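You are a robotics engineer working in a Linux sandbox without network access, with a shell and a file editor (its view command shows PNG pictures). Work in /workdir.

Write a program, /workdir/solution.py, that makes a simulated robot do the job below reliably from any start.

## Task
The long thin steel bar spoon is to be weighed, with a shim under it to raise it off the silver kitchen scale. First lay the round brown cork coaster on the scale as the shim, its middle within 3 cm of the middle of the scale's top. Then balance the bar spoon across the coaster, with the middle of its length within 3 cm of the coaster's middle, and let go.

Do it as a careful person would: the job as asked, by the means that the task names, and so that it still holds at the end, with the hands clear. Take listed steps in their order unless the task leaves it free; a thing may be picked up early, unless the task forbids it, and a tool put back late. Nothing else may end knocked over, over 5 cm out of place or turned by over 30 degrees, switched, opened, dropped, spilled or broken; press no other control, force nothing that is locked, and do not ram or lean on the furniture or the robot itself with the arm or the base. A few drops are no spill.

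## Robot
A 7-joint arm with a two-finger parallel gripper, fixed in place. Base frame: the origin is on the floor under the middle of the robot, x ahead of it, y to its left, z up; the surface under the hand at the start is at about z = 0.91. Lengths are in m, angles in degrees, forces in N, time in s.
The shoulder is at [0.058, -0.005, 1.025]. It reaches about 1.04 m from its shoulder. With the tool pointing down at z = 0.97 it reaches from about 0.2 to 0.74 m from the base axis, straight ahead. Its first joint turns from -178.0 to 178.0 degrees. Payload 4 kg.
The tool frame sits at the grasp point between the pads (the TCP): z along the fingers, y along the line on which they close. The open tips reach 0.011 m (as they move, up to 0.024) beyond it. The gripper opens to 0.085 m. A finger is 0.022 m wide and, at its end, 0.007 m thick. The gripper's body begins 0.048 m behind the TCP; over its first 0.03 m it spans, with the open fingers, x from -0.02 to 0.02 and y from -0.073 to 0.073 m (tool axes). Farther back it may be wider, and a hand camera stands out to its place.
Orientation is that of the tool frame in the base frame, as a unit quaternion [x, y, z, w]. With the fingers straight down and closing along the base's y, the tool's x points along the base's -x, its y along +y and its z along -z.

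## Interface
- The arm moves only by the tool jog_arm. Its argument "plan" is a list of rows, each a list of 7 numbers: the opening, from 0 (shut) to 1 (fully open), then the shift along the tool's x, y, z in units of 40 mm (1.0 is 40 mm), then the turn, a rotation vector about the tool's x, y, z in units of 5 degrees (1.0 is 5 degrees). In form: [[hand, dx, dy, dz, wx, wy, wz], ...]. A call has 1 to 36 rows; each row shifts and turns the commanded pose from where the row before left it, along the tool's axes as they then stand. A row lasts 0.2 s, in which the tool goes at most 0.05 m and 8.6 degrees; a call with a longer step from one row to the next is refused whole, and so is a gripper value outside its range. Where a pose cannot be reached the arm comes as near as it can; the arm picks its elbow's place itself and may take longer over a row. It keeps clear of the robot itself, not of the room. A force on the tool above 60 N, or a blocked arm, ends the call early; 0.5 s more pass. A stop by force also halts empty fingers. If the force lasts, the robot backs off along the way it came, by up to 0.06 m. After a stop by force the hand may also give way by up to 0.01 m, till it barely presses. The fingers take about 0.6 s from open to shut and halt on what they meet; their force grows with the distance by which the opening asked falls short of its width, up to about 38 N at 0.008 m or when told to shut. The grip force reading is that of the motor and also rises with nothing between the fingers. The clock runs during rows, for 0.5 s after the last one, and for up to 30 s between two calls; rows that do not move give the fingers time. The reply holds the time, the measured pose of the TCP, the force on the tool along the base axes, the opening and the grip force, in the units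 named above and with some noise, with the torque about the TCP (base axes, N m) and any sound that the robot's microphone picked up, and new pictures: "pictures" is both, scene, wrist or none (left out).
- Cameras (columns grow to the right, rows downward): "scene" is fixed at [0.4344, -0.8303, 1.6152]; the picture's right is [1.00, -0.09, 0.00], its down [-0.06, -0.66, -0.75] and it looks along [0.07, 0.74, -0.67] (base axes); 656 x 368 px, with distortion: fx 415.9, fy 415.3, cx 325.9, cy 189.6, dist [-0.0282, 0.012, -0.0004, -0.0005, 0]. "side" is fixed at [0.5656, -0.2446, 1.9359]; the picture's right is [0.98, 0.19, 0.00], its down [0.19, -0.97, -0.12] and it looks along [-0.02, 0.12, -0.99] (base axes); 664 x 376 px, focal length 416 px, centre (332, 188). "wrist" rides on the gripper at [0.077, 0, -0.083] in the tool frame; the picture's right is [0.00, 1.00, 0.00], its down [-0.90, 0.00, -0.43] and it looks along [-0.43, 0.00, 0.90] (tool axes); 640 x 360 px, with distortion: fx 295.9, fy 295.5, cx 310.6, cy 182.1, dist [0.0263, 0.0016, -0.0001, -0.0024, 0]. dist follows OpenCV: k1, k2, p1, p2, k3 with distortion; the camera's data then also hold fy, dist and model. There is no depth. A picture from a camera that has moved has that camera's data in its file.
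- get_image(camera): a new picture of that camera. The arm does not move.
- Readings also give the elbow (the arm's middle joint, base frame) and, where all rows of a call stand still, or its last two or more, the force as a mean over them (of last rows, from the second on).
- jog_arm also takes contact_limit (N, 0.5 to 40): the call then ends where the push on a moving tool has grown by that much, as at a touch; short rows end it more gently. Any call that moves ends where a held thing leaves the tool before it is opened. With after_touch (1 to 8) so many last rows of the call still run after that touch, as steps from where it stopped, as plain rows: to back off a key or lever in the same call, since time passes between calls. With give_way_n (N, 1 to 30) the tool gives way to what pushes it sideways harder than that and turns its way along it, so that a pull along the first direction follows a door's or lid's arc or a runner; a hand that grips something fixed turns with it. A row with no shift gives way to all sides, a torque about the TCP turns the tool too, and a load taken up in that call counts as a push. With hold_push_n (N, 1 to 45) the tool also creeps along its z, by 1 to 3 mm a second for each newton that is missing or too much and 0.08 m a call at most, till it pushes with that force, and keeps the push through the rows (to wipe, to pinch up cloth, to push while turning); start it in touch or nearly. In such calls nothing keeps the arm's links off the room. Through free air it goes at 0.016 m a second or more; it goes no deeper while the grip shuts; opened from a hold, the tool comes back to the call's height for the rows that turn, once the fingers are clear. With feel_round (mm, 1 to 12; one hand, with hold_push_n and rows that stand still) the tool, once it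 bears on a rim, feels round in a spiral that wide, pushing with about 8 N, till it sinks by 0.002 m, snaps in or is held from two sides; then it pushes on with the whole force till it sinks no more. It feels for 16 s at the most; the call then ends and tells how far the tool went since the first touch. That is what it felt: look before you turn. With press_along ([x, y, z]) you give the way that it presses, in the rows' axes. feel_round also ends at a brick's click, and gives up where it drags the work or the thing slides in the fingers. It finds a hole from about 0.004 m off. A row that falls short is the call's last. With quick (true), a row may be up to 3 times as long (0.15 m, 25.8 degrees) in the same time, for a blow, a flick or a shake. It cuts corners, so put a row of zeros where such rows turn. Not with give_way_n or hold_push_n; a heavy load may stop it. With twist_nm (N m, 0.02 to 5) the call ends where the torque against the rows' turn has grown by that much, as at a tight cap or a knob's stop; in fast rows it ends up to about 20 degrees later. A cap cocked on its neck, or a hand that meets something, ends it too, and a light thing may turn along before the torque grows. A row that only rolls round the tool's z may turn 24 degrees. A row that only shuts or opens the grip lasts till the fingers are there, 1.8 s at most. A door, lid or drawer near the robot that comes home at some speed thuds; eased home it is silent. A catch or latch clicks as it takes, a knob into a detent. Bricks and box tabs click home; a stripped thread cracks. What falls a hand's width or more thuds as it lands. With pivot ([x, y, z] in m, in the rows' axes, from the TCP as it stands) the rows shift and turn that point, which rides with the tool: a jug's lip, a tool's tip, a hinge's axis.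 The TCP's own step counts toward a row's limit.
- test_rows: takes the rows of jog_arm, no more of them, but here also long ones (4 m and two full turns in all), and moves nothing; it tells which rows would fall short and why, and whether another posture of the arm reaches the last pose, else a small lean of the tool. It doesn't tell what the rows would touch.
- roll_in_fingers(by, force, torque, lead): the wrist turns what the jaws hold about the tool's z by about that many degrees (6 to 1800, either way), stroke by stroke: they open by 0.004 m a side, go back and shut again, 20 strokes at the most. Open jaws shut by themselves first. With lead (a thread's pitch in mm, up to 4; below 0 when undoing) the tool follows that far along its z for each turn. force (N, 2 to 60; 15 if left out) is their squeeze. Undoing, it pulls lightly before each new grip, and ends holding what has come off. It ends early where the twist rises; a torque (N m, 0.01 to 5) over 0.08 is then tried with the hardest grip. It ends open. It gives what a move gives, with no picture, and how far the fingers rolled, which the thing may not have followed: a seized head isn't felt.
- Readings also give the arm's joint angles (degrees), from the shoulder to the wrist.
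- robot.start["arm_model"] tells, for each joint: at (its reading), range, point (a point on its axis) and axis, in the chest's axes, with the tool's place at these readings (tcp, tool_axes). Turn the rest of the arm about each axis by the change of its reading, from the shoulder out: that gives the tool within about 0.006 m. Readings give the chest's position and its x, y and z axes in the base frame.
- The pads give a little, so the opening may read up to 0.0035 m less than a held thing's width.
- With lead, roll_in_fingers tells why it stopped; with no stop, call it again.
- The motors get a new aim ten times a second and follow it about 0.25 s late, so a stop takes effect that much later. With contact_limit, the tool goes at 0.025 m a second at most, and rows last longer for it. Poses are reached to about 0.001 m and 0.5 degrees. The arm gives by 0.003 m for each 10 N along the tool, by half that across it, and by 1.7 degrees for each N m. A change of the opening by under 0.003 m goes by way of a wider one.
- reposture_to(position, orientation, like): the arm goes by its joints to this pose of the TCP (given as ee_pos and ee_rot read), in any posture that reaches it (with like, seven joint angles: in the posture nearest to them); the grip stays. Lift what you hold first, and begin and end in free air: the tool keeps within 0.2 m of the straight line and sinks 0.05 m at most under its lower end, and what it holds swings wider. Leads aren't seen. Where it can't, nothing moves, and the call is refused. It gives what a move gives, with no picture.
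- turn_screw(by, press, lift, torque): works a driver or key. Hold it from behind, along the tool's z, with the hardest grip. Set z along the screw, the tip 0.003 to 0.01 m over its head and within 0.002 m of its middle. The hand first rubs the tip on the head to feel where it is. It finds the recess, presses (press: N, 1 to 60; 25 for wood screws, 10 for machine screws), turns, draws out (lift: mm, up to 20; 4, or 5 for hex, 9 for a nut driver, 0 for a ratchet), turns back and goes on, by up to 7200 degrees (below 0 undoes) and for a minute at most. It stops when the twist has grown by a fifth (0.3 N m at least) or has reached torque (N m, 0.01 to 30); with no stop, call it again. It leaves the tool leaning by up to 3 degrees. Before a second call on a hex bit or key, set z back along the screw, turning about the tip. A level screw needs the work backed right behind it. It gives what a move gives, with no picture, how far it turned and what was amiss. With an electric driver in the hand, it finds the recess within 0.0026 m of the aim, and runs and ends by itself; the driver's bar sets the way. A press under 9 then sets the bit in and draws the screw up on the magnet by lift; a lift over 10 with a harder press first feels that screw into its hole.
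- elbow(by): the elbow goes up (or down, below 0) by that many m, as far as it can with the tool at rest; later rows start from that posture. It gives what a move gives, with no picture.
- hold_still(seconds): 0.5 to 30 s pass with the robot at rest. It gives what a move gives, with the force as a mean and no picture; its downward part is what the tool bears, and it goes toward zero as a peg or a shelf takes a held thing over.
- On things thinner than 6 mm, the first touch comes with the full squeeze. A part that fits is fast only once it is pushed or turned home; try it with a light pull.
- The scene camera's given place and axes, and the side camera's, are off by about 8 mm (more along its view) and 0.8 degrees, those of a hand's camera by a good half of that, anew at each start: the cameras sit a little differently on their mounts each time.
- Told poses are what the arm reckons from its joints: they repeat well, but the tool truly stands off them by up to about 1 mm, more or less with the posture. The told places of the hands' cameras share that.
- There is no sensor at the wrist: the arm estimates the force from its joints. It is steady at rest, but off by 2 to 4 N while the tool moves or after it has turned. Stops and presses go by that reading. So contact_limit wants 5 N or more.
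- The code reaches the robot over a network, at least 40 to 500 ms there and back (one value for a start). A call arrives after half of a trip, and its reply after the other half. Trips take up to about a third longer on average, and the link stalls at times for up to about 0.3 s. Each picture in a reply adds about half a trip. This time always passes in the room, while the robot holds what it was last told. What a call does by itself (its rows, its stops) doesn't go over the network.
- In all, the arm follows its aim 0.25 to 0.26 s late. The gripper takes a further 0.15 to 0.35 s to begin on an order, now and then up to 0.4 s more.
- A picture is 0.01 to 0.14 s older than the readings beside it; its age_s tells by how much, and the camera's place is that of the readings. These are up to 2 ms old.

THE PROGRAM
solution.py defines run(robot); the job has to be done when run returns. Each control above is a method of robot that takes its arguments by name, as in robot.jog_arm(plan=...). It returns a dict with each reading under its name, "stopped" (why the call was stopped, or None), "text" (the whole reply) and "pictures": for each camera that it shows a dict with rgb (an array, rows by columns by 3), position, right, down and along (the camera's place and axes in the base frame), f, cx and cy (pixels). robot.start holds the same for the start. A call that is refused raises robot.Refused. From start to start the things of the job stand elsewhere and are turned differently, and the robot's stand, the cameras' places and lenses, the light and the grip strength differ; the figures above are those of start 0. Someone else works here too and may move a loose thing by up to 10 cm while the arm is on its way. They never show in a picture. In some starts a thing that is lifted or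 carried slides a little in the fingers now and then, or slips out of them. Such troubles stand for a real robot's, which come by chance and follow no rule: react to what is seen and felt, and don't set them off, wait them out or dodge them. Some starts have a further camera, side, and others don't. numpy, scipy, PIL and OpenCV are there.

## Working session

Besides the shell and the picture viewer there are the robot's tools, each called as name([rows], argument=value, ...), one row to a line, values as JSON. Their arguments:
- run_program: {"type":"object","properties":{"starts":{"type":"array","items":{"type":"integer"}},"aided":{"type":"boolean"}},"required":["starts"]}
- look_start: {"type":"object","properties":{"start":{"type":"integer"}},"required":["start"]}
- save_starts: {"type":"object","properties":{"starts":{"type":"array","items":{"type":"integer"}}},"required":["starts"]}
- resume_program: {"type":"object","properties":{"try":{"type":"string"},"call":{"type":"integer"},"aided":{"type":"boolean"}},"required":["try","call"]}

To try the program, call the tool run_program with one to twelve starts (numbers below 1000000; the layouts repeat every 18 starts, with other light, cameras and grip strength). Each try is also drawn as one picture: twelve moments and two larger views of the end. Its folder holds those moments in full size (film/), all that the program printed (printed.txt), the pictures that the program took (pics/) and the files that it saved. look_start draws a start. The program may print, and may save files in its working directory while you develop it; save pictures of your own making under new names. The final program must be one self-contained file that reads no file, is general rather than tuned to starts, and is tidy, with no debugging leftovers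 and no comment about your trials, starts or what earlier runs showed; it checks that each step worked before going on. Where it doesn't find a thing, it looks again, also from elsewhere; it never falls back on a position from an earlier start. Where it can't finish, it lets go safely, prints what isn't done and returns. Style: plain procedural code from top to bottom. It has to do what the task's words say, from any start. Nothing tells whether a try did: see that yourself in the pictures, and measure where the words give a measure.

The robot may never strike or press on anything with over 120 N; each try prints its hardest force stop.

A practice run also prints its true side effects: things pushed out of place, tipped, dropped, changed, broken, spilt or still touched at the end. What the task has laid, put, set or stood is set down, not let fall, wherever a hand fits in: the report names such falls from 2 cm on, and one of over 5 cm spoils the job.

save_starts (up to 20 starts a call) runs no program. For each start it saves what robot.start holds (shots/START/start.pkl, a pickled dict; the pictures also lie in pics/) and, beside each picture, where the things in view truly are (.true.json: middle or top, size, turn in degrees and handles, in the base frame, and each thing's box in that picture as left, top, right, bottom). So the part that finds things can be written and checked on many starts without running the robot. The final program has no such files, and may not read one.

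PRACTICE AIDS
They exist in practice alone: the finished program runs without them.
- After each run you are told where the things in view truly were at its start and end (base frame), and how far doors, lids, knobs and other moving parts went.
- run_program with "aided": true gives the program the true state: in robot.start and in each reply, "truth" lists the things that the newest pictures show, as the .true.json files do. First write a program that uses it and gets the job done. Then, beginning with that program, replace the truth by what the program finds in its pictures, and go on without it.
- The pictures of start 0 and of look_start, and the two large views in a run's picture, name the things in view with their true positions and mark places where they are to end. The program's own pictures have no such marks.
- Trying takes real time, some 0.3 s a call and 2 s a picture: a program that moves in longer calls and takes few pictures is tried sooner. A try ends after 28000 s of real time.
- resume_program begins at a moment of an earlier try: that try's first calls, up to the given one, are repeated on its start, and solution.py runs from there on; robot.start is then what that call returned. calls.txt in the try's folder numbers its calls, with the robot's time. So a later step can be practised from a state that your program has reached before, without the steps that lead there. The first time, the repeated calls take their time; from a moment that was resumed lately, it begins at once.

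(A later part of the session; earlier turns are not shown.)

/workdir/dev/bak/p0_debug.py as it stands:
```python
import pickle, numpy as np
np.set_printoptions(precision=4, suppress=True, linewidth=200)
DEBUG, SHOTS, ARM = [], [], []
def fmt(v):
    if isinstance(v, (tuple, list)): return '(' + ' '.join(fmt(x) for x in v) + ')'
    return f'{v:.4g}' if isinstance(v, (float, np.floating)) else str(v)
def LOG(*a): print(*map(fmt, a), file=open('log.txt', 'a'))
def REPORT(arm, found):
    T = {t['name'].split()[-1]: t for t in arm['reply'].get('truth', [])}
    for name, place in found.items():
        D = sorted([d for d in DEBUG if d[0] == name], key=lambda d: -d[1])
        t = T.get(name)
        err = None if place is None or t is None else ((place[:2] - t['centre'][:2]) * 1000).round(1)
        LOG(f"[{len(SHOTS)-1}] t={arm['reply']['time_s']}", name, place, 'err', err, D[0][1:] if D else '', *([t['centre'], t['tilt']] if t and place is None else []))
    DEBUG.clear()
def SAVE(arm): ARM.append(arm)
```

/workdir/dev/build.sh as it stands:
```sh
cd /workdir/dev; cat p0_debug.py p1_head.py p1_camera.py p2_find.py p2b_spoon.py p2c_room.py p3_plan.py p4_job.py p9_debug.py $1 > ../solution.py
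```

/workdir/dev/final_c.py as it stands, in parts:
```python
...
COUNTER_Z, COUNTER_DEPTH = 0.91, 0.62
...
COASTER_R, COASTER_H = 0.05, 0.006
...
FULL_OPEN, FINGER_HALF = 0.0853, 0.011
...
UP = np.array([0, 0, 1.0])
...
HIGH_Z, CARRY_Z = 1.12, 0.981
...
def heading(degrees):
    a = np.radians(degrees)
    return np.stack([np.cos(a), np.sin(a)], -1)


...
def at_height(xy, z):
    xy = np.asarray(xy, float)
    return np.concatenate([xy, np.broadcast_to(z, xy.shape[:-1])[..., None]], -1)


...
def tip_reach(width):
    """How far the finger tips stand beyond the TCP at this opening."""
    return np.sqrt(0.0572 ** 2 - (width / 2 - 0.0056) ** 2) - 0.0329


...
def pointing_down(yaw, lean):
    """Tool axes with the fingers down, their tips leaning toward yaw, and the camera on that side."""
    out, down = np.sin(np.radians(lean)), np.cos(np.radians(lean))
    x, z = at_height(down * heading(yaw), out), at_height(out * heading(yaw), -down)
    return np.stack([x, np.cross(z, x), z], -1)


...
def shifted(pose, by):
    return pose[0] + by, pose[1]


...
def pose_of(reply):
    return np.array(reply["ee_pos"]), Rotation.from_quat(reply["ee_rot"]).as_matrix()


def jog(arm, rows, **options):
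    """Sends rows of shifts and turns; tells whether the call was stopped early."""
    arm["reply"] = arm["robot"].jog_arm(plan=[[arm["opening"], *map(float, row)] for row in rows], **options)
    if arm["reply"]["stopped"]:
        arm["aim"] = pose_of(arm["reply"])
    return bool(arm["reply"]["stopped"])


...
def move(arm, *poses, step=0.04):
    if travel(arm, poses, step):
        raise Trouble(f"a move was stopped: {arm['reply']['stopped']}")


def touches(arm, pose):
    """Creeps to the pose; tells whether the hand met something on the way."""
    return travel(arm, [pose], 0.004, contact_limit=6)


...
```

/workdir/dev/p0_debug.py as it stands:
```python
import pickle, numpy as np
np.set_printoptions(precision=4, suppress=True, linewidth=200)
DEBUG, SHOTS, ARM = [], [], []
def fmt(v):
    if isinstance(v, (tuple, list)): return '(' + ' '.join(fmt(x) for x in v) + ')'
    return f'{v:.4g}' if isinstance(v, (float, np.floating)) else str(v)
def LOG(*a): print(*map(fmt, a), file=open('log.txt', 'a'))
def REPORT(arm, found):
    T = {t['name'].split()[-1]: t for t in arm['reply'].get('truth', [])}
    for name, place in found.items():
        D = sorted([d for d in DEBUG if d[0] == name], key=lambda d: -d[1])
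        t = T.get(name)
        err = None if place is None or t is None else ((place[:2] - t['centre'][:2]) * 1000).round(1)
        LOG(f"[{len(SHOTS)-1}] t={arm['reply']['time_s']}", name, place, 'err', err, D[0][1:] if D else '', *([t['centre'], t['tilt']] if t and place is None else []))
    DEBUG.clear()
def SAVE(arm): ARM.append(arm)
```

run_program(starts=[144,145,146,147,148,149,150,151,152,153,154,155])

```text
start 144: the program ran to its end; ended at 169 s after 67 calls; force stops 0; side effects: none; picture: runs/036_start144/film.png
truly, at the start (base frame, m): coaster middle [0.481, -0.051, 0.913], turned -88.0 degrees; kitchen scale middle [0.555, -0.36, 0.919], turned 101.0 degrees; bar spoon middle [0.73, 0.097, 0.914], turned 0.0 degrees; kitchen scale tare button middle [0.628, -0.289, 0.929], slid to -0.0 (shut 0.0, open 0.002); top back bar drawer middle [0.625, -0.193, 0.787], slid to 0.0 (shut 0.0, open 0.475)
truly, at the end (base frame, m): coaster middle [0.556, -0.36, 0.931], turned -114.0 degrees; kitchen scale middle [0.555, -0.36, 0.919], turned 101.0 degrees; bar spoon middle [0.555, -0.358, 0.936], turned -55.0 degrees; kitchen scale tare button middle [0.628, -0.289, 0.929], slid to -0.0 (shut 0.0, open 0.002); pineapple middle [0.85, -0.33, 1.045], turned -90.0 degrees
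truly, parts that move: kitchen scale tare button slides from 0 (shut) to 2 (open) mm: -0 at the start, -0 to -0 on the way, -0 at the end; top back bar drawer slides from 0 (shut) to 475 (open) mm: 0 at the start, 0 to 0 on the way, 0 at the end; tap spout turns from 0 (shut) to 60 (open) degrees: 0 at the start, 0 to 0 on the way, 0 at the end; tap lever turns from 0 (shut) to 40 (open) degrees: 0 at the start, 0 to 0 on the way, 0 at the end
Done: the coaster lies on the middle of the scale, with the spoon balanced across it.

start 145: the program ran to its end; ended at 244 s after 101 calls; force stops 0; side effects: none; picture: runs/036_start145/film.png
truly, at the start (base frame, m): coaster middle [0.506, -0.03, 0.913], turned 177.0 degrees; kitchen scale middle [0.657, -0.305, 0.919], turned -86.0 degrees; bar spoon middle [0.734, 0.074, 0.914], turned 0.0 degrees; tall glass middle [0.767, -0.04, 0.985], turned -90.0 degrees; kitchen scale tare button middle [0.575, -0.366, 0.929], slid to -0.0 (shut 0.0, open 0.002)
truly, at the end (base frame, m): coaster middle [0.654, -0.307, 0.931], turned 147.0 degrees; kitchen scale middle [0.657, -0.305, 0.919], turned -86.0 degrees; bar spoon middle [0.654, -0.306, 0.936], turned -60.0 degrees; kitchen scale tare button middle [0.575, -0.366, 0.929], slid to -0.0 (shut 0.0, open 0.002); pineapple middle [0.9, -0.28, 1.045], turned -90.0 degrees; tall glass middle [0.767, -0.04, 0.985], turned -90.0 degrees; top back bar drawer middle [0.675, -0.143, 0.787], slid to 0.0 (shut 0.0, open 0.475)
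truly, parts that move: kitchen scale tare button slides from 0 (shut) to 2 (open) mm: -0 at the start, -0 to -0 on the way, -0 at the end; top back bar drawer slides from 0 (shut) to 475 (open) mm: 0 at the start, 0 to 0 on the way, 0 at the end; second back bar drawer slides from 0 (shut) to 475 (open) mm: 0 at the start, 0 to 0 on the way, 0 at the end; tap spout turns from 0 (shut) to 60 (open) degrees: 0 at the start, 0 to 0 on the way, 0 at the end; tap lever turns from 0 (shut) to 40 (open) degrees: 0 at the start, 0 to 0 on the way, 0 at the end
A step did not work: a move was stopped: stopped in row 15: the held thing left the tool; the commanded pose is now the measured one
Done: the coaster lies on the middle of the scale, with the spoon balanced across it.

start 146: the program ran to its end; ended at 189 s after 69 calls; force stops 0; side effects: none; picture: runs/036_start146/film.png
truly, at the start (base frame, m): coaster middle [0.626, -0.099, 0.913], turned 76.0 degrees; kitchen scale middle [0.545, -0.301, 0.919], turned -65.0 degrees; bar spoon middle [0.494, 0.092, 0.914], turned 0.0 degrees; kitchen scale tare button middle [0.491, -0.388, 0.929], slid to -0.0 (shut 0.0, open 0.002); top back bar drawer middle [0.625, -0.193, 0.787], slid to 0.0 (shut 0.0, open 0.475); tall glass middle [0.77, -0.005, 0.985], turned -90.0 degrees
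truly, at the end (base frame, m): coaster middle [0.547, -0.303, 0.931], turned 66.0 degrees; kitchen scale middle [0.545, -0.301, 0.919], turned -65.0 degrees; bar spoon middle [0.546, -0.303, 0.936], turned -40.0 degrees; kitchen scale tare button middle [0.491, -0.388, 0.929], slid to -0.0 (shut 0.0, open 0.002); pineapple middle [0.85, -0.33, 1.045], turned -90.0 degrees; top back bar drawer middle [0.625, -0.193, 0.787], slid to 0.0 (shut 0.0, open 0.475); tall glass middle [0.77, -0.005, 0.985], turned -90.0 degrees
truly, parts that move: kitchen scale tare button slides from 0 (shut) to 2 (open) mm: -0 at the start, -0 to -0 on the way, -0 at the end; top back bar drawer slides from 0 (shut) to 475 (open) mm: 0 at the start, 0 to 0 on the way, 0 at the end; tap spout turns from 0 (shut) to 60 (open) degrees: 0 at the start, 0 to 0 on the way, 0 at the end; second back bar drawer slides from 0 (shut) to 475 (open) mm: 0 at the start, 0 to 0 on the way, 0 at the end; third back bar drawer slides from 0 (shut) to 475 (open) mm: 0 at the start, 0 to 0 on the way, 0 at the end
Done: the coaster lies on the middle of the scale, with the spoon balanced across it.

start 147: the program ran to its end; ended at 203 s after 81 calls; force stops 0; side effects: none; picture: runs/036_start147/film.png
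truly, at the start (base frame, m): coaster middle [0.657, -0.016, 0.913], turned -72.0 degrees; kitchen scale middle [0.592, -0.338, 0.919], turned 61.0 degrees; bar spoon middle [0.789, 0.075, 0.914], turned 0.0 degrees; kitchen scale tare button middle [0.694, -0.332, 0.929], slid to -0.0 (shut 0.0, open 0.002)
truly, at the end (base frame, m): coaster middle [0.599, -0.334, 0.931], turned -104.0 degrees; kitchen scale middle [0.592, -0.338, 0.919], turned 61.0 degrees; bar spoon middle [0.6, -0.334, 0.936], turned 40.0 degrees; kitchen scale tare button middle [0.694, -0.332, 0.929], slid to -0.0 (shut 0.0, open 0.002); tall glass middle [0.82, -0.149, 0.985], turned -90.0 degrees; pineapple middle [0.9, -0.33, 1.045], turned -90.0 degrees
truly, parts that move: kitchen scale tare button slides from 0 (shut) to 2 (open) mm: -0 at the start, -0 to -0 on the way, -0 at the end; tap spout turns from 0 (shut) to 60 (open) degrees: 0 at the start, 0 to 0 on the way, 0 at the end; top back bar drawer slides from 0 (shut) to 475 (open) mm: 0 at the start, 0 to 0 on the way, 0 at the end; tap lever turns from 0 (shut) to 40 (open) degrees: 0 at the start, 0 to 0 on the way, 0 at the end
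Done: the coaster lies on the middle of the scale, with the spoon balanced across it.

start 148: the program ran to its end; ended at 188 s after 80 calls; force stops 0; side effects: none; picture: runs/036_start148/film.png
truly, at the start (base frame, m): coaster middle [0.499, -0.136, 0.913], turned -156.0 degrees; kitchen scale middle [0.467, -0.377, 0.919], turned -95.0 degrees; bar spoon middle [0.533, 0.085, 0.914], turned 0.0 degrees; tall glass middle [0.692, -0.14, 0.985], turned -90.0 degrees
truly, at the end (base frame, m): coaster middle [0.467, -0.377, 0.931], turned 176.0 degrees; kitchen scale middle [0.467, -0.377, 0.919], turned -95.0 degrees; bar spoon middle [0.467, -0.376, 0.936], turned 60.0 degrees; kitchen scale tare button middle [0.376, -0.424, 0.929], slid to -0.0 (shut 0.0, open 0.002); tall glass middle [0.692, -0.14, 0.985], turned -90.0 degrees; top back bar drawer middle [0.625, -0.243, 0.787], slid to 0.0 (shut 0.0, open 0.475); pineapple middle [0.85, -0.38, 1.045], turned -90.0 degrees
truly, parts that move: kitchen scale tare button slides from 0 (shut) to 2 (open) mm: -0 at the start, -0 to -0 on the way, -0 at the end; tap spout turns from 0 (shut) to 60 (open) degrees: 0 at the start, 0 to 0 on the way, 0 at the end; tap lever turns from 0 (shut) to 40 (open) degrees: 0 at the start, 0 to 0 on the way, 0 at the end; top back bar drawer slides from 0 (shut) to 475 (open) mm: 0 at the start, 0 to 0 on the way, 0 at the end; second back bar drawer slides from 0 (shut) to 475 (open) mm: 0 at the start, 0 to 0 on the way, 0 at the end
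Done: the coaster lies on the middle of the scale, with the spoon balanced across it.

start 149: the program ran to its end; ended at 238 s after 83 calls; force stops 0; side effects: none; picture: runs/036_start149/film.png
truly, at the start (base frame, m): coaster middle [0.649, -0.13, 0.913], turned 167.0 degrees; kitchen scale middle [0.574, -0.314, 0.919], turned 92.0 degrees; bar spoon middle [0.695, 0.031, 0.914], turned 0.0 degrees
truly, at the end (base frame, m): coaster middle [0.579, -0.313, 0.931], turned 145.0 degrees; kitchen scale middle [0.574, -0.314, 0.919], turned 92.0 degrees; bar spoon middle [0.578, -0.313, 0.936], turned -65.0 degrees; kitchen scale tare button middle [0.658, -0.257, 0.929], slid to -0.0 (shut 0.0, open 0.002); tall glass middle [0.82, -0.181, 0.985], turned -90.0 degrees; pineapple middle [0.9, -0.38, 1.045], turned -90.0 degrees
truly, parts that move: kitchen scale tare button slides from 0 (shut) to 2 (open) mm: -0 at the start, -0 to -0 on the way, -0 at the end; top back bar drawer slides from 0 (shut) to 475 (open) mm: 0 at the start, 0 to 0 on the way, 0 at the end; tap lever turns from 0 (shut) to 40 (open) degrees: 0 at the start, 0 to 0 on the way, 0 at the end
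Done: the coaster lies on the middle of the scale, with the spoon balanced across it.

start 150: the program ran to its end; ended at 184 s after 69 calls; force stops 0; side effects: none; picture: runs/036_start150/film.png
truly, at the start (base frame, m): coaster middle [0.404, -0.098, 0.913], turned 119.0 degrees; kitchen scale middle [0.485, -0.356, 0.919], turned 17.0 degrees; bar spoon middle [0.743, 0.033, 0.914], turned 0.0 degrees
truly, at the end (base frame, m): coaster middle [0.491, -0.356, 0.931], turned 101.0 degrees; kitchen scale middle [0.485, -0.356, 0.919], turned 17.0 degrees; bar spoon middle [0.492, -0.356, 0.936], turned 0.0 degrees; kitchen scale tare button middle [0.563, -0.422, 0.929], slid to -0.0 (shut 0.0, open 0.002); pineapple middle [0.8, -0.33, 1.045], turned -90.0 degrees
truly, parts that move: kitchen scale tare button slides from 0 (shut) to 2 (open) mm: -0 at the start, -0 to -0 on the way, -0 at the end; top back bar drawer slides from 0 (shut) to 475 (open) mm: 0 at the start, 0 to 0 on the way, 0 at the end; tap spout turns from 0 (shut) to 60 (open) degrees: 0 at the start, 0 to 0 on the way, 0 at the end; tap lever turns from 0 (shut) to 40 (open) degrees: 0 at the start, 0 to 0 on the way, 0 at the end
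Done: the coaster lies on the middle of the scale, with the spoon balanced across it.

start 151: the program ran to its end; ended at 230 s after 96 calls; force stops 0; side effects: none; picture: runs/036_start151/film.png
truly, at the start (base frame, m): coaster middle [0.619, -0.246, 0.913], turned -1.0 degrees; kitchen scale middle [0.455, -0.347, 0.919], turned 9.0 degrees; bar spoon middle [0.511, -0.095, 0.914], turned 0.0 degrees; kitchen scale tare button middle [0.523, -0.423, 0.929], slid to -0.0 (shut 0.0, open 0.002)
truly, at the end (base frame, m): coaster middle [0.453, -0.349, 0.931], turned -25.0 degrees; kitchen scale middle [0.455, -0.348, 0.919], turned 9.0 degrees; bar spoon middle [0.453, -0.348, 0.936], turned 0.0 degrees; kitchen scale tare button middle [0.523, -0.424, 0.929], slid to -0.0 (shut 0.0, open 0.002); tall glass middle [0.77, -0.223, 0.985], turned -90.0 degrees; top back bar drawer middle [0.625, -0.193, 0.787], slid to 0.0 (shut 0.0, open 0.475)
truly, parts that move: kitchen scale tare button slides from 0 (shut) to 2 (open) mm: -0 at the start, -0 to -0 on the way, -0 at the end; top back bar drawer slides from 0 (shut) to 475 (open) mm: 0 at the start, 0 to 0 on the way, 0 at the end; second back bar drawer slides from 0 (shut) to 475 (open) mm: 0 at the start, 0 to 0 on the way, 0 at the end
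Done: the coaster lies on the middle of the scale, with the spoon balanced across it.

start 152: the program ran to its end; ended at 233 s after 83 calls; force stops 0; side effects: none; picture: runs/036_start152/film.png
truly, at the start (base frame, m): coaster middle [0.553, -0.134, 0.913], turned -159.0 degrees; kitchen scale middle [0.608, -0.332, 0.919], turned -98.0 degrees; bar spoon middle [0.763, -0.036, 0.914], turned 0.0 degrees
truly, at the end (base frame, m): coaster middle [0.608, -0.332, 0.931], turned 168.0 degrees; kitchen scale middle [0.608, -0.332, 0.919], turned -98.0 degrees; bar spoon middle [0.608, -0.334, 0.936], turned -75.0 degrees; kitchen scale tare button middle [0.515, -0.374, 0.929], slid to -0.0 (shut 0.0, open 0.002); tall glass middle [0.77, -0.178, 0.985], turned -90.0 degrees; pineapple middle [0.85, -0.33, 1.045], turned -90.0 degrees; top back bar drawer middle [0.625, -0.193, 0.787], slid to 0.0 (shut 0.0, open 0.475)
truly, parts that move: kitchen scale tare button slides from 0 (shut) to 2 (open) mm: -0 at the start, -0 to -0 on the way, -0 at the end; tap spout turns from 0 (shut) to 60 (open) degrees: 0 at the start, 0 to 0 on the way, 0 at the end; top back bar drawer slides from 0 (shut) to 475 (open) mm: 0 at the start, 0 to 0 on the way, 0 at the end; second back bar drawer slides from 0 (shut) to 475 (open) mm: 0 at the start, 0 to 0 on the way, 0 at the end; third back bar drawer slides from 0 (shut) to 475 (open) mm: 0 at the start, 0 to 0 on the way, 0 at the end; tap lever turns from 0 (shut) to 40 (open) degrees: 0 at the start, 0 to 0 on the way, 0 at the end
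Done: the coaster lies on the middle of the scale, with the spoon balanced across it.

start 153: the program ran to its end; ended at 1289 s after 594 calls; force stops 0; side effects: none; picture: runs/036_start153/film.png
truly, at the start (base frame, m): coaster middle [0.85, 0.068, 0.913], turned -180.0 degrees; kitchen scale middle [0.55, -0.374, 0.919], turned -46.0 degrees; bar spoon middle [0.715, -0.033, 0.914], turned 0.0 degrees; tall glass middle [0.81, -0.09, 0.985], turned -90.0 degrees
truly, at the end (base frame, m): coaster middle [0.911, 0.002, 0.913], turned -179.0 degrees; kitchen scale middle [0.55, -0.374, 0.919], turned -46.0 degrees; bar spoon middle [0.715, -0.033, 0.914], turned 0.0 degrees; tall glass middle [0.806, -0.087, 0.985], turned -94.0 degrees; pineapple middle [0.85, -0.33, 1.045], turned -90.0 degrees; tap lever middle [0.928, 0.37, 0.982], turned to 0.0 degrees (shut 0.0, open 40.0); top back bar drawer middle [0.625, -0.192, 0.787], slid to 0.0 (shut 0.0, open 0.475)
truly, parts that move: tap spout turns from 0 (shut) to 60 (open) degrees: 0 at the start, 0 to 0 on the way, 0 at the end; top back bar drawer slides from 0 (shut) to 475 (open) mm: 0 at the start, 0 to 0 on the way, 0 at the end; kitchen scale tare button slides from 0 (shut) to 2 (open) mm: -0 at the start, -0 to -0 on the way, -0 at the end; tap lever turns from 0 (shut) to 40 (open) degrees: 0 at the start, 0 to 0 on the way, 0 at the end
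d: stopped in row 9: the arm was blocked (hand on something outside); the commanded pose is now the measured one
The hand is not yet clear: a pose was out of reach
The hand is not yet clear: a pose was out of reach
The hand is not yet clear: a pose was out of reach
A step did not work: a move was stopped: stopped in row 9: the arm was blocked (hand on something outside); the commanded pose is now the measured one
The hand is not yet clear: a pose was out of reach
The hand is not yet clear: a pose was out of reach
The hand is not yet clear: a pose was out of reach
A step did not work: a move was stopped: stopped in row 9: the arm was blocked (hand on something outside); the commanded pose is now the measured one
The hand is not yet clear: a pose was out of reach
The hand is not yet clear: a pose was out of reach
The hand is not yet clear: a pose was out of reach
A step did not work: a move was stopped: stopped in row 9: the arm was blocked (hand on something outside); the commanded pose is now the measured one
The hand is not yet clear: a pose was out of reach
The hand is not yet clear: a pose was out of reach
The hand is not yet clear: a pose was out of reach
A step did not work: a move was stopped: stopped in row 9: the arm was blocked (hand on something outside); the commanded pose is now the measured one
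The hand is not yet clear: a pose was out of reach
The hand is not yet clear: a pose was out of reach
The hand is not yet clear: a pose was out of reach
A step did not work: a move was stopped: stopped in row 10: the arm was blocked (hand on something outside); the commanded pose is now the measured one
The hand is not yet clear: a pose was out of reach
The hand is not yet clear: a pose was out of reach
The hand is not yet clear: a pose was out of reach
A step did not work: a move was stopped: stopped in row 9: the arm was blocked (hand on something outside); the commanded pose is now the measured one
The hand is not yet clear: a pose was out of reach
The hand is not yet clear: a pose was out of reach
The hand is not yet clear: a pose was out of reach
A step did not work: a move was stopped: stopped in row 9: the arm was blocked (hand on something outside); the commanded pose is now the measured one
The hand is not yet clear: a pose was out of reach
The hand is not yet clear: a pose was out of reach
The hand is not yet clear: a pose was out of reach
Not done: the coaster is not seen on the middle of the scale, so the spoon is not balanced there either.

start 154: the program ran to its end; ended at 340 s after 153 calls; force stops 0; side effects: none; picture: runs/036_start154/film.png
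truly, at the start (base frame, m): coaster middle [0.579, -0.033, 0.913], turned -117.0 degrees; kitchen scale middle [0.55, -0.276, 0.919], turned -157.0 degrees; bar spoon middle [0.645, 0.065, 0.914], turned 0.0 degrees; kitchen scale tare button middle [0.465, -0.219, 0.929], slid to -0.0 (shut 0.0, open 0.002); tall glass middle [0.731, -0.09, 0.985], turned -90.0 degrees
truly, at the end (base frame, m): coaster middle [0.552, -0.276, 0.931], turned -131.0 degrees; kitchen scale middle [0.55, -0.276, 0.919], turned -157.0 degrees; bar spoon middle [0.551, -0.277, 0.936], turned 0.0 degrees; kitchen scale tare button middle [0.465, -0.219, 0.929], slid to -0.0 (shut 0.0, open 0.002); tall glass middle [0.731, -0.09, 0.985], turned -90.0 degrees; top back bar drawer middle [0.625, -0.193, 0.787], slid to 0.0 (shut 0.0, open 0.475); pineapple middle [0.85, -0.33, 1.045], turned -90.0 degrees
truly, parts that move: kitchen scale tare button slides from 0 (shut) to 2 (open) mm: -0 at the start, -0 to -0 on the way, -0 at the end; tap spout turns from 0 (shut) to 60 (open) degrees: 0 at the start, 0 to 0 on the way, 0 at the end; top back bar drawer slides from 0 (shut) to 475 (open) mm: 0 at the start, 0 to 0 on the way, 0 at the end; second back bar drawer slides from 0 (shut) to 475 (open) mm: 0 at the start, 0 to 0 on the way, 0 at the end; tap lever turns from 0 (shut) to 40 (open) degrees: 0 at the start, 0 to 0 on the way, 0 at the end
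A step did not work: a move was stopped: stopped in row 3: the held thing left the tool; the commanded pose is now the measured one
A step did not work: a move was stopped: stopped in row 9: the held thing left the tool; the commanded pose is now the measured one
Done: the coaster lies on the middle of the scale, with the spoon balanced across it.

start 155: the program ran to its end; ended at 162 s after 67 calls; force stops 0; side effects: none; picture: runs/036_start155/film.png
truly, at the start (base frame, m): coaster middle [0.484, -0.058, 0.913], turned -18.0 degrees; kitchen scale middle [0.476, -0.342, 0.919], turned 49.0 degrees; bar spoon middle [0.602, 0.096, 0.914], turned 0.0 degrees
truly, at the end (base frame, m): coaster middle [0.475, -0.34, 0.931], turned -43.0 degrees; kitchen scale middle [0.476, -0.342, 0.919], turned 49.0 degrees; bar spoon middle [0.475, -0.34, 0.936], turned 25.0 degrees; kitchen scale tare button middle [0.577, -0.357, 0.929], slid to -0.0 (shut 0.0, open 0.002); tall glass middle [0.679, -0.09, 0.985], turned -90.0 degrees; pineapple middle [0.85, -0.33, 1.045], turned -90.0 degrees
truly, parts that move: kitchen scale tare button slides from 0 (shut) to 2 (open) mm: -0 at the start, -0 to -0 on the way, -0 at the end; tap spout turns from 0 (shut) to 60 (open) degrees: 0 at the start, 0 to 0 on the way, 0 at the end; top back bar drawer slides from 0 (shut) to 475 (open) mm: 0 at the start, 0 to 0 on the way, 0 at the end; second back bar drawer slides from 0 (shut) to 475 (open) mm: 0 at the start, 0 to 0 on the way, 0 at the end
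Done: the coaster lies on the middle of the scale, with the spoon balanced across it.
```

View /workdir/runs/036_start153/film.png

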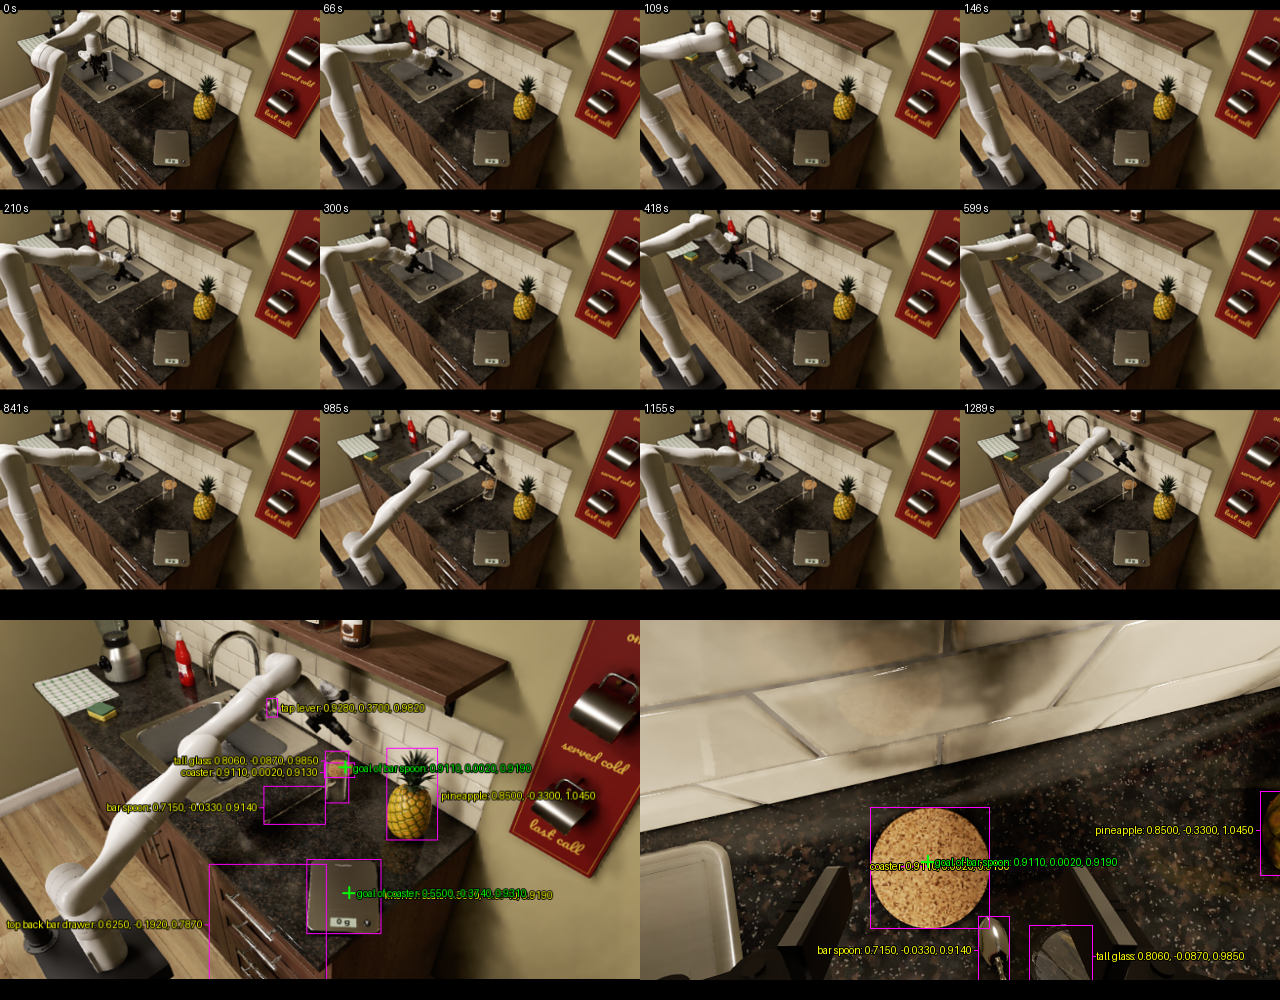

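```bash
cd /workdir; head -12 runs/036_start153/printed.txt; sort runs/036_start153/printed.txt | uniq -c; head -80 runs/036_start153/calls.txt | tr '\n' ';' | sed 's/ s jog_arm//g'; ls runs/036_start153/pics | grep wrist.png | head -40 | tr '\n' ' '; ls runs/036_start153/film
```

```text
A step did not work: a pose was out of reach
The hand is not yet clear: a pose was out of reach
The hand is not yet clear: a pose was out of reach
The hand is not yet clear: a pose was out of reach
A step did not work: a move was stopped: stopped in row 9: the arm was blocked (hand on something outside); the commanded pose is now the measured one
The hand is not yet clear: a pose was out of reach
The hand is not yet clear: a pose was out of reach
The hand is not yet clear: a pose was out of reach
A step did not work: a move was stopped: stopped in row 10: the arm was blocked (hand on something outside); the commanded pose is now the measured one
The hand is not yet clear: a pose was out of reach
The hand is not yet clear: a pose was out of reach
The hand is not yet clear: a pose was out of reach
      3 A step did not work: a move was stopped: stopped in row 10: the arm was blocked (hand on something outside); the commanded pose is now the measured one
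     14 A step did not work: a move was stopped: stopped in row 9: the arm was blocked (hand on something outside); the commanded pose is now the measured one
      3 A step did not work: a pose was out of reach
      1 Not done: the coaster is not seen on the middle of the scale, so the spoon is not balanced there either.
     60 The hand is not yet clear: a pose was out of reach
1 7.5 s reposture_to;2 8.4;3 9.3;4 11.4;5 12.3;6 13.9;7 14.8;8 16.5;9 17.3;10 19.5;11 20.4;12 22.0;13 22.9;14 25.6;15 27.2;16 28.7;17 29.5;18 31.1;19 32.0;20 65.9;21 67.5;22 72.9;23 75.8;24 77.3;25 78.2;26 79.9;27 81.0;28 83.1;29 84.1;30 86.2;31 88.0;32 88.9;33 94.0;34 96.5;35 97.6;36 98.7;37 99.8;38 100.8;39 101.9;40 103.0;41 104.1;42 108.6 s reposture_to;43 109.7;44 110.6;45 112.6;46 113.4;47 115.0;48 115.9;49 117.5;50 118.3;51 120.6;52 121.5;53 122.9;54 123.8;55 125.8;56 126.7;57 128.1;58 128.9;59 130.7;60 131.5;61 146.4;62 147.3;63 154.9;64 158.1;65 159.2;66 160.3;67 161.6;68 162.6;69 163.8;70 165.1;71 169.6 s reposture_to;72 170.7;73 171.6;74 173.8;75 174.7;76 176.2;77 177.2;78 178.7;79 179.6;80 181.6;000_wrist.png 004_wrist.png 006_wrist.png 009_wrist.png 011_wrist.png 014_wrist.png 016_wrist.png 019_wrist.png 021_wrist.png 024_wrist.png 027_wrist.png 032_wrist.png 041_wrist.png 056_wrist.png 058_wrist.png 061_wrist.png 063_wrist.png 065_wrist.png 068_wrist.png 070_wrist.png 073_wrist.png 075_wrist.png 078_wrist.png 091_wrist.png 094_wrist.png 096_wrist.png 098_wrist.png 100_wrist.png 103_wrist.png 105_wrist.png 107_wrist.png 109_wrist.png 113_wrist.png 125_wrist.png 128_wrist.png 130_wrist.png 132_wrist.png 134_wrist.png 137_wrist.png 139_wrist.png 00_0s.png
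01_66s.png
02_109s.png
03_146s.png
04_210s.png
05_300s.png
06_418s.png
07_599s.png
08_841s.png
09_985s.png
10_1155s.png
11_1289s.png
```

```bash
cd /workdir/dev; for f in e1.py e2.py e3.py; do echo "== $f"; head -40 $f; done; echo; cat data.py | head -40; cat t_plan2.py; ls ../runs | head -30 | tr '\n' ' '; cat ../runs/00[1-3]*/printed.txt | head -60
```

```text
== e1.py
def run(robot):
    init(robot)
    c = np.array(truth('coaster')['centre'])
    R = tool()
    move([c[0]-0.05, c[1], 1.0], R)
    for k in range(6):
        move([c[0]-0.06, c[1], 0.96], R, pictures='wrist')
        c0, c = c, np.array(truth('coaster')['centre']); print(c)
        if np.linalg.norm(c-c0) < 0.002: break
    z = 0.9235
    move([c[0]-0.06, c[1], z], R, step=0.01, pictures='wrist')
    print(truth('coaster'))
    move([c[0]-0.03, c[1], z], R, step=0.004, pictures='wrist')
    print(truth('coaster'))
    grip(0.95, pictures='wrist')
    print(truth('coaster'))
    grip(0.87, pictures='wrist')
    print(truth('coaster'))
    move([c[0]-0.03, c[1], z+0.05], R, step=0.01, pictures='both')
    print(truth('coaster'))
== e2.py
def run(robot):
    init(robot)
    p = np.array([0.48, -0.1, 1.2]); R = top(0, 30)
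    q = ik(p, R, [-12, 0, 0, 90, 0, 60, 0]); print(q)
    repost(p, R, q)
    shots = []
    for p, R in [([0.48,-0.3,1.2], top(0,20)), ([0.48,-0.1,1.2], top(0,20)), ([0.48,0.1,1.2], top(0,20)),
                 ([0.58,0.1,1.15], top(0,50)), ([0.58,-0.1,1.15], top(0,50)), ([0.58,-0.3,1.15], top(0,50))]:
        r = move(p, R, step=0.045, pictures='wrist')
        shots.append(r)
    shots.append(snap('scene'))
    pickle.dump(shots, open('shots.pkl', 'wb'))
== e3.py
def run(robot):
    init(robot)
    p = np.array([0.42, -0.36, 1.12]); R = top(0, 0)
    q = ik(p, R, [-45, 20, 0, 60, 0, 90, 45]); print(q)
    repost(p, R, q)
    shots = []
    for R, g in [(tool(0,0,-35)@np.diag([-1.,-1,1]), 1), (tool(0,0,-35)@np.diag([-1.,-1,1]), 0), (top(-90,35), 0), (top(-90,35), 1)]:
        r = move(p, R, grip=g, step=0.045)
        r = grip(g, pictures='both')
        shots.append(r)
    pickle.dump(shots, open('shots.pkl', 'wb'))

import pickle, glob, json, numpy as np, re
GLASS={0:(.77,-.003),1:(.767,-.04),2:(.77,-.005),3:(.82,-.149),4:(.692,-.14),5:(.82,-.181),6:(.792,-.09),7:(.77,-.223),8:(.77,-.178),9:(.81,-.09),10:(.731,-.09),11:(.679,-.09),12:(.686,-.04),13:(.77,-.056),14:(.72,-.265),15:(.82,0),16:(.72,-.051),17:(.874,-.09)}
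PINE={0:(.85,-.33),1:(.9,-.28),2:(.85,-.33),3:(.9,-.33),4:(.85,-.38),5:(.9,-.38),6:(.8,-.33),7:(.85,-.33),8:(.85,-.33),9:(.85,-.33),10:(.85,-.33),11:(.85,-.33),12:(.8,-.28),13:(.85,-.33),14:(.8,-.38),15:(.9,-.28),16:(.8,-.33),17:(.9,-.33)}
def layout(n):
    T={}
    for f in glob.glob(f'/workdir/shots/{n%18}/pics/*.true.json'):
        for t in json.load(open(f))['things']: T[t['name']]=t
    return dict(coaster=np.array(T['coaster']['centre'][:2]),scale=np.array(T['kitchen scale']['centre'][:2]),scale_yaw=T['kitchen scale']['yaw'],
        spoon=np.array(T['bar spoon']['centre'][:2]),glass=np.array(GLASS[n%18]),pine=np.array(PINE[n%18]),edge=PINE[n%18][0]-0.47)
def surveys():
    out={}
    for f in glob.glob('/workdir/runs/01[12]_start*/shots.pkl'):
        out[int(re.search(r'start(\d+)',f).group(1))]=f
    for n in sorted(out): yield n,pickle.load(open(out[n],'rb'))['shots']
def surveys9():
    out={}
    for f in glob.glob('/workdir/runs/01[34]_start*/shots.pkl'):
        out[int(re.search(r'start(\d+)',f).group(1))]=f
    for n in sorted(out): yield n,pickle.load(open(out[n],'rb'))['shots']
import sys,time; sys.path.insert(0,'dev')
exec(open('solution.py').read())
np.set_printoptions(precision=3)
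for n,room in pickle.load(open('dev/rooms.pkl','rb')).items():
    t=time.time(); o=[n,room['coaster']]
    for k in range(4):
        c=room['coaster']
        if c[0]-room['edge'][0]<0.02: break
        g=plan_pull(room); cost,lean=pull_costs(room,c[None],g[None]); back=bearing(c-g)
        cs=c+np.linspace(-0.015/length(g-c),1,30)[:,None]*(g-c)
        gap=clearance(room,cradle_pose(cs,COUNTER_Z,back,lean[0],FULL_OPEN),hand_balls(FULL_OPEN)).min()
        rim=np.min([d for d,_ in footprints(room,cs[3:],())])-0.05
        o+=['->',g,round(back),lean[0],'gap',round(gap*1000),round(rim*1000)]; room['coaster']=g
    o+=['pinch',plan_pinch(room,room['coaster']),plan_set_down(room,np.array([-.008,0,.05]))]
    room['coaster']=room['scale'][:2]
    y,l,of=plan_grasp(room); ny=plan_lay(room,y,l,of); g=grasp_pose(room['spoon'],y,l,of); lay=shifted(grasp_pose([*room['coaster'],0,.937],ny,l,of),.022*UP)
    lifted=at_height(g[0][:2],lay[0][2]),g[1]; via=plan_carry(room,lifted,lay,with_spoon(l,of))
    gap=min(clearance(room,between(a,b,np.linspace(0,1,30)),with_spoon(l,of),['spoon','scale']).min() for a,b in((lifted,via),(via,lay)))
    LOG(*o,'|',l,of,round(1000*clearance(room,g,hand_balls(.026),['spoon'])),ny,via[0][:2],round(gap*1000),round(time.time()-t,1))
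002_start0 003_start0 004_start0 005_start1 005_start9 006_start0 007_start0 008_start1 009_start1 010_start1 011_start0 011_start1 011_start10 011_start11 011_start2 011_start3 011_start4 011_start5 011_start6 011_start7 011_start8 011_start9 012_start12 012_start13 012_start14 012_start15 012_start16 012_start17 012_start20 012_start25 [{'name': 'coaster', 'centre': [0.481, -0.051, 0.913], 'size': [0.1, 0.1, 0.006], 'yaw': -88.0, 'tilt': 0, 'foot_top_z': [0.91, 0.916]}, {'name': 'kitchen scale', 'centre': [0.555, -0.36, 0.919], 'size': [0.17, 0.22, 0.018], 'yaw': 101.0, 'tilt': 0, 'foot_top_z': [0.91, 0.928]}, {'name': 'bar spoon', 'centre': [0.73, 0.097, 0.914], 'size': [0.29, 0.024, 0.007], 'yaw': 0.0, 'tilt': 0, 'foot_top_z': [0.91, 0.917], 'handles': [[0.687, 0.097, 0.913]]}, {'name': 'kitchen scale tare button', 'centre': [0.628, -0.289, 0.929], 'handles': [[0.628, -0.289, 0.931]], 'moves': 'slides', 'axis': [0.0, 0.0, -1.0], 'now': -0.0, 'shut_open': [0.0, 0.002]}]
move: t=2.6 p=[ 0.4306 -0.0511  0.9995] z=[ 0.    -0.002 -1.   ] F=[-0.7, -0.6, -0.1] w=0.0853 gf=0.2 stop=None q=[-1.7, 11.8, 7.7, 102.2, -1.6, 66.1, -170.1]
time_s: 2.6
ee_pos: [0.4306, -0.0511, 0.9995]
ee_rot: [-0.001, 1.0, -0.001, 0.0]
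ft_force: [-0.7, -0.6, -0.1]
ft_torque: [0.06, -0.07, -0.09]
width: 0.0853
gripper_force: 0.2
joint angles: [-1.7, 11.8, 7.7, 102.2, -1.6, 66.1, -170.1]
elbow: [0.1468, -0.008, 1.4358]
joints allow a turn about the tool's z of: [10.0, -360.0]
chest position: [0.0, 0.0001, 1.0249]
chest axes: [[1.0, 0.0, 0.0], [0.0, 1.0, 0.0], [0.0, 0.0, 1.0]]
move: t=3.8 p=[ 0.4312 -0.0515  0.9352] z=[-0.002  0.    -1.   ] F=[-0.5, -0.1, 1.0] w=0.0853 gf=0.0 stop=None q=[-1.8, 16.4, 7.9, 109.4, -2.7, 54.5, -169.0]
move: t=5.2 p=[ 0.4319 -0.0504  0.9261] z=[ 0.    -0.004 -1.   ] F=[0.0, 0.6, 2.3] w=0.0853 gf=0.1 stop=stopped in row 5: the force on the tool changed by as much as was asked; the commanded pose now lies on the row's line, as far along as the tool got q=[-1.4, 17.3, 8.1, 110.3, -2.7, 52.7, -169.3]
time_s: 5.2
ee_pos: [0.4319, -0.0504, 0.9261]
ee_rot: [0.0, 1.0, -0.002, 0.0]
ft_force: [0.0, 0.6, 2.3]
ft_torque: [-0.16, 0.1, -0.07]
width: 0.0853
gripper_force: 0.1
joint angles: [-1.4, 17.3, 8.1, 110.3, -2.7, 52.7, -169.3]
elbow: [0.1861, -0.0079, 1.4258]
joints allow a turn about the tool's z of: [10.0, -360.0]
chest position: [0.0, 0.0001, 1.0249]
chest axes: [[1.0, 0.0, 0.0], [0.0, 1.0, 0.0], [0.0, 0.0, 1.0]]
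stopped in row 5: the force on the tool changed by as much as was asked; the commanded pose now lies on the row's line, as far along as the tool got
move: t=6.0 p=[ 0.4305 -0.0515  0.9286] z=[ 0.     0.006 -1.   ] F=[0.6, -0.2, 0.1] w=0.0853 gf=0.1 stop=None q=[-2.1, 16.9, 8.0, 110.2, -3.3, 53.1, -168.3]
move: t=7.8 p=[ 0.4512 -0.0512  0.9297] z=[-0.002 -0.002 -1.   ] F=[-0.4, -0.8, 0.2] w=0.0853 gf=0.1 stop=None q=[-1.3, 19.2, 8.2, 106.5, -3.2, 54.6, -169.1]
{'name': 'coaster', 'centre': [0.445, -0.115, 0.913], 'size': [0.1, 0.1, 0.006], 'yaw': -84.0, 'tilt': 0, 'foot_top_z': [0.91, 0.916]}
grip: t=9.0 p=[ 0.4513 -0.0512  0.9298] z=[ 0.    -0.004 -1.   ] F=[-0.4, -0.4, -0.3] w=0.0771 gf=0.1 stop=None q=[-1.1, 19.2, 8.3, 106.5, -3.1, 54.5, -169.3]
{'name': 'coaster', 'centre': [0.445, -0.115, 0.913], 'size': [0.1, 0.1, 0.006], 'yaw': -84.0, 'tilt': 0, 'foot_top_z': [0.91, 0.916]}
grip: t=10.4 p=[ 0.4536 -0.0562  0.9397] z=[ 0.0039 -0.018  -0.9998] F=[-1.5, -1.9, 4.7] w=0.0 gf=0.1 stop=stopped in row 1: the force on the tool passed its limit at 60 N (the readings are from after the stop); the commanded pose is now the measured one q=[-0.7, 18.5, 8.9, 105.5, -2.2, 55.8, -170.4]
{'name': 'coaster', 'centre': [0.447, -0.099, 0.913], 'size': [0.1, 0.1, 0.006], 'yaw': -84.0, 'tilt': 0, 'foot_top_z': [0.91, 0.917]}
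move: t=11.8 p=[ 0.4502 -0.0505  0.9787] z=[ 0.004  0.002 -1.   ] F=[-0.7, -0.8, -0.3] w=0.0 gf=29.1 stop=None q=[-0.6, 15.4, 9.0, 101.7, -2.8, 63.0, -169.3]
{'name': 'coaster', 'centre': [0.447, -0.099, 0.913], 'size': [0.1, 0.1, 0.006], 'yaw': -84.0, 'tilt': 0, 'foot_top_z': [0.91, 0.916]}
time_s: 11.8
ee_pos: [0.4502, -0.0505, 0.9787]
ee_rot: [-0.002, 1.0, 0.001, 0.002]
ft_force: [-0.7, -0.8, -0.3]
ft_torque: [0.19, -0.09, -0.21]
width: 0.0
gripper_force: 29.1
joint angles: [-0.6, 15.4, 9.0, 101.7, -2.8, 63.0, -169.3]
elbow: [0.172, -0.0069, 1.4301]
joints allow a turn about the tool's z of: [10.0, -360.0]
chest position: [0.0, 0.0001, 1.0249]
chest axes: [[1.0, 0.0, 0.0], [0.0, 1.0, 0.0], [0.0, 0.0, 1.0]]
stops so far: 1, the hardest at 60 N
move: t=2.6 p=[ 0.4309 -0.0508  0.9999] z=[ 0.    -0.002 -1.   ] F=[-1.2, -0.8, 0.0] w=0.0853 gf=0.2 stop=None q=[-1.6, 11.8, 7.7, 102.1, -1.6, 66.2, -170.2]
move: t=3.6 p=[ 0.4306 -0.0515  0.959 ] z=[-0.002  0.    -1.   ] F=[-0.8, -0.4, 0.8] w=0.0853 gf=0.1 stop=None q=[-1.8, 14.5, 7.8, 106.9, -2.2, 58.9, -169.4]
[ 0.495 -0.052  0.913]
move: t=4.4 p=[ 0.4348 -0.0523  0.9342] z=[-0.002  0.    -1.   ] F=[-0.6, -0.7, 1.0] w=0.0853 gf=0.0 stop=None q=[-1.9, 17.0, 7.9, 108.8, -2.8, 54.5, -168.9]
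move: t=6.2 p=[ 0.4357 -0.052   0.9201] z=[ 0.  0. -1.] F=[0.9, -0.3, 0.7] w=0.0853 gf=0.4 stop=stopped in row 5: the force on the tool changed by q=[-1.8, 18.2, 8.0, 110.1, -3.2, 51.9, -168.5]
move: t=6.9 p=[ 0.4345 -0.0519  0.9222] z=[ 0.  0. -1.] F=[0.4, -0.2, -0.4] w=0.0853 gf=0.1 stop=None q=[-1.8, 17.9, 8.1, 110.1, -3.1, 52.2, -168.6]
move: t=9.1 p=[ 0.4639 -0.0518  0.9228] z=[ 0.  0. -1.] F=[0.2, 0.2, -2.5] w=0.0853 gf=0.1 stop=None q=[-1.3, 21.2, 8.3, 104.9, -3.6, 54.2, -168.8]
{'name': 'coaster', 'centre': [0.548, -0.054, 0.913], 'size': [0.1, 0.1, 0.006], 'yaw': -91.0, 'tilt': 0, 'foot_top_z': [0.91, 0.916]}
grip: t=10.3 p=[ 0.4637 -0.0518  0.9228] z=[ 0.  0. -1.] F=[-0.1, 0.5, -2.2] w=0.0812 gf=0.0 stop=None q=[-1.3, 21.2, 8.3, 104.9, -3.6, 54.1, -168.8]
```

```bash
cd /workdir/dev; cat > x_drag.py <<'E'
def T(arm):
    jog(arm, [np.zeros(6)], pictures="both")
    return {t['name'].split()[-1]: np.array(t['centre']) for t in arm['reply']['truth']}
def run(robot):
    arm = {"robot": robot, "reply": robot.start, "aim": pose_of(robot.start), "opening": 0.0, "mount": np.zeros(6)}
    c = T(arm)['coaster'][:2]
    for lean, press, way, yaw, off in ((35, 0.001, 150, -25, 0.0), (35, 0.002, 150, -25, 0.0), (25, 0.001, 180, -10, 0.02), (10, 0.001, 180, 0, 0), (0, 0.0, 180, 0, 0), (0, 0.001, 90, 0, 0), (20, 0.001, -120, 0, 0)):
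        axes = pointing_down(yaw, lean)
        spot = c + off * heading(way)
        low = at_height(spot, COUNTER_Z + COASTER_H) - axes @ [-FINGER_HALF * (lean > 0), 0, tip_reach(0)], axes
        if arm["aim"][0][2] > 1.1: move(arm, (at_height(low[0][:2] - [0.14, -0.05], HIGH_Z), axes))
        move(arm, shifted(low, 0.03 * UP), shifted(low, 0.012 * UP), step=0.02)
        hit = touches(arm, shifted(low, -0.006 * UP))
        print('touch', hit, (arm["aim"][0] - low[0]) * 1000, arm['reply']['ft_force'])
        move(arm, shifted(arm["aim"], -press * UP))
        f0 = arm['reply']['ft_force']
        move(arm, shifted(arm["aim"], at_height(0.05 * heading(way), 0)), step=0.008)
        f1 = arm['reply']['ft_force']
        move(arm, shifted(arm["aim"], 0.03 * UP), step=0.015)
        c2 = T(arm)['coaster'][:2]
        print(lean, press, way, 'moved', (c2 - c) * 1000, 'wanted', 50 * heading(way), f0, f1); c = c2
E
sh build.sh x_drag.py
```

```text
(no output)
```

resume_program(try="036_start153", call=32, aided=true)

```text
start 153: the program crashed; ended at 133 s after 31 calls; force stops 0; side effects: none; picture: runs/037_start153/film.png
truly, at the start (base frame, m): coaster middle [0.85, 0.068, 0.913], turned -180.0 degrees; kitchen scale middle [0.55, -0.374, 0.919], turned -46.0 degrees; bar spoon middle [0.715, -0.033, 0.914], turned 0.0 degrees; tall glass middle [0.81, -0.09, 0.985], turned -90.0 degrees
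truly, at the end (base frame, m): coaster middle [0.83, 0.033, 0.913], turned -179.0 degrees; kitchen scale middle [0.55, -0.374, 0.919], turned -46.0 degrees; bar spoon middle [0.715, -0.033, 0.914], turned 0.0 degrees; tall glass middle [0.81, -0.09, 0.985], turned -90.0 degrees; tap lever middle [0.928, 0.37, 0.982], turned to 0.0 degrees (shut 0.0, open 40.0); top back bar drawer middle [0.625, -0.192, 0.787], slid to 0.0 (shut 0.0, open 0.475); pineapple middle [0.85, -0.33, 1.045], turned -90.0 degrees; second back bar drawer middle [0.625, -0.192, 0.642], slid to 0.0 (shut 0.0, open 0.475); tap spout middle [0.85, 0.43, 1.182], turned to 0.0 degrees (shut 0.0, open 60.0)
truly, parts that move: tap spout turns from 0 (shut) to 60 (open) degrees: 0 at the start, 0 to 0 on the way, 0 at the end; top back bar drawer slides from 0 (shut) to 475 (open) mm: 0 at the start, 0 to 0 on the way, 0 at the end; kitchen scale tare button slides from 0 (shut) to 2 (open) mm: -0 at the start, -0 to -0 on the way, -0 at the end; tap lever turns from 0 (shut) to 40 (open) degrees: 0 at the start, 0 to 0 on the way, 0 at the end; second back bar drawer slides from 0 (shut) to 475 (open) mm: 0 at the start, 0 to 0 on the way, 0 at the end
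touch False [ 0.  0. -6.] [-0.3, -0.5, 2.1]
35 0.001 150 moved [-25.  15.] wanted [-43.3013  25.    ] [-0.9, -0.6, 3.4] [0.4, -1.2, 3.0]
touch False [ 0.  0. -6.] [-1.3, 0.9, 3.1]
35 0.002 150 moved [-28.  16.] wanted [-43.3013  25.    ] [-2.1, 1.1, 4.8] [-1.5, -2.1, 5.5]
touch False [ 0.  0. -6.] [-1.0, 0.5, 3.2]
25 0.001 180 moved [-28.   0.] wanted [-50.   0.] [-1.1, 0.2, 4.3] [2.3, 2.5, 6.3]
Traceback (most recent call last):
  File "solution.py", line 1296, in run
    move(arm, shifted(low, 0.03 * UP), shifted(low, 0.012 * UP), step=0.02)
    ~~~~^^^^^^^^^^^^^^^^^^^^^^^^^^^^^^^^^^^^^^^^^^^^^^^^^^^^^^^^^^^^^^^^^^^
  File "solution.py", line 925, in move
    if travel(arm, poses, step):
       ~~~~~~^^^^^^^^^^^^^^^^^^
  File "solution.py", line 920, in travel
    raise Trouble("a pose was out of reach")
<run_path>.Trouble: a pose was out of reach
```

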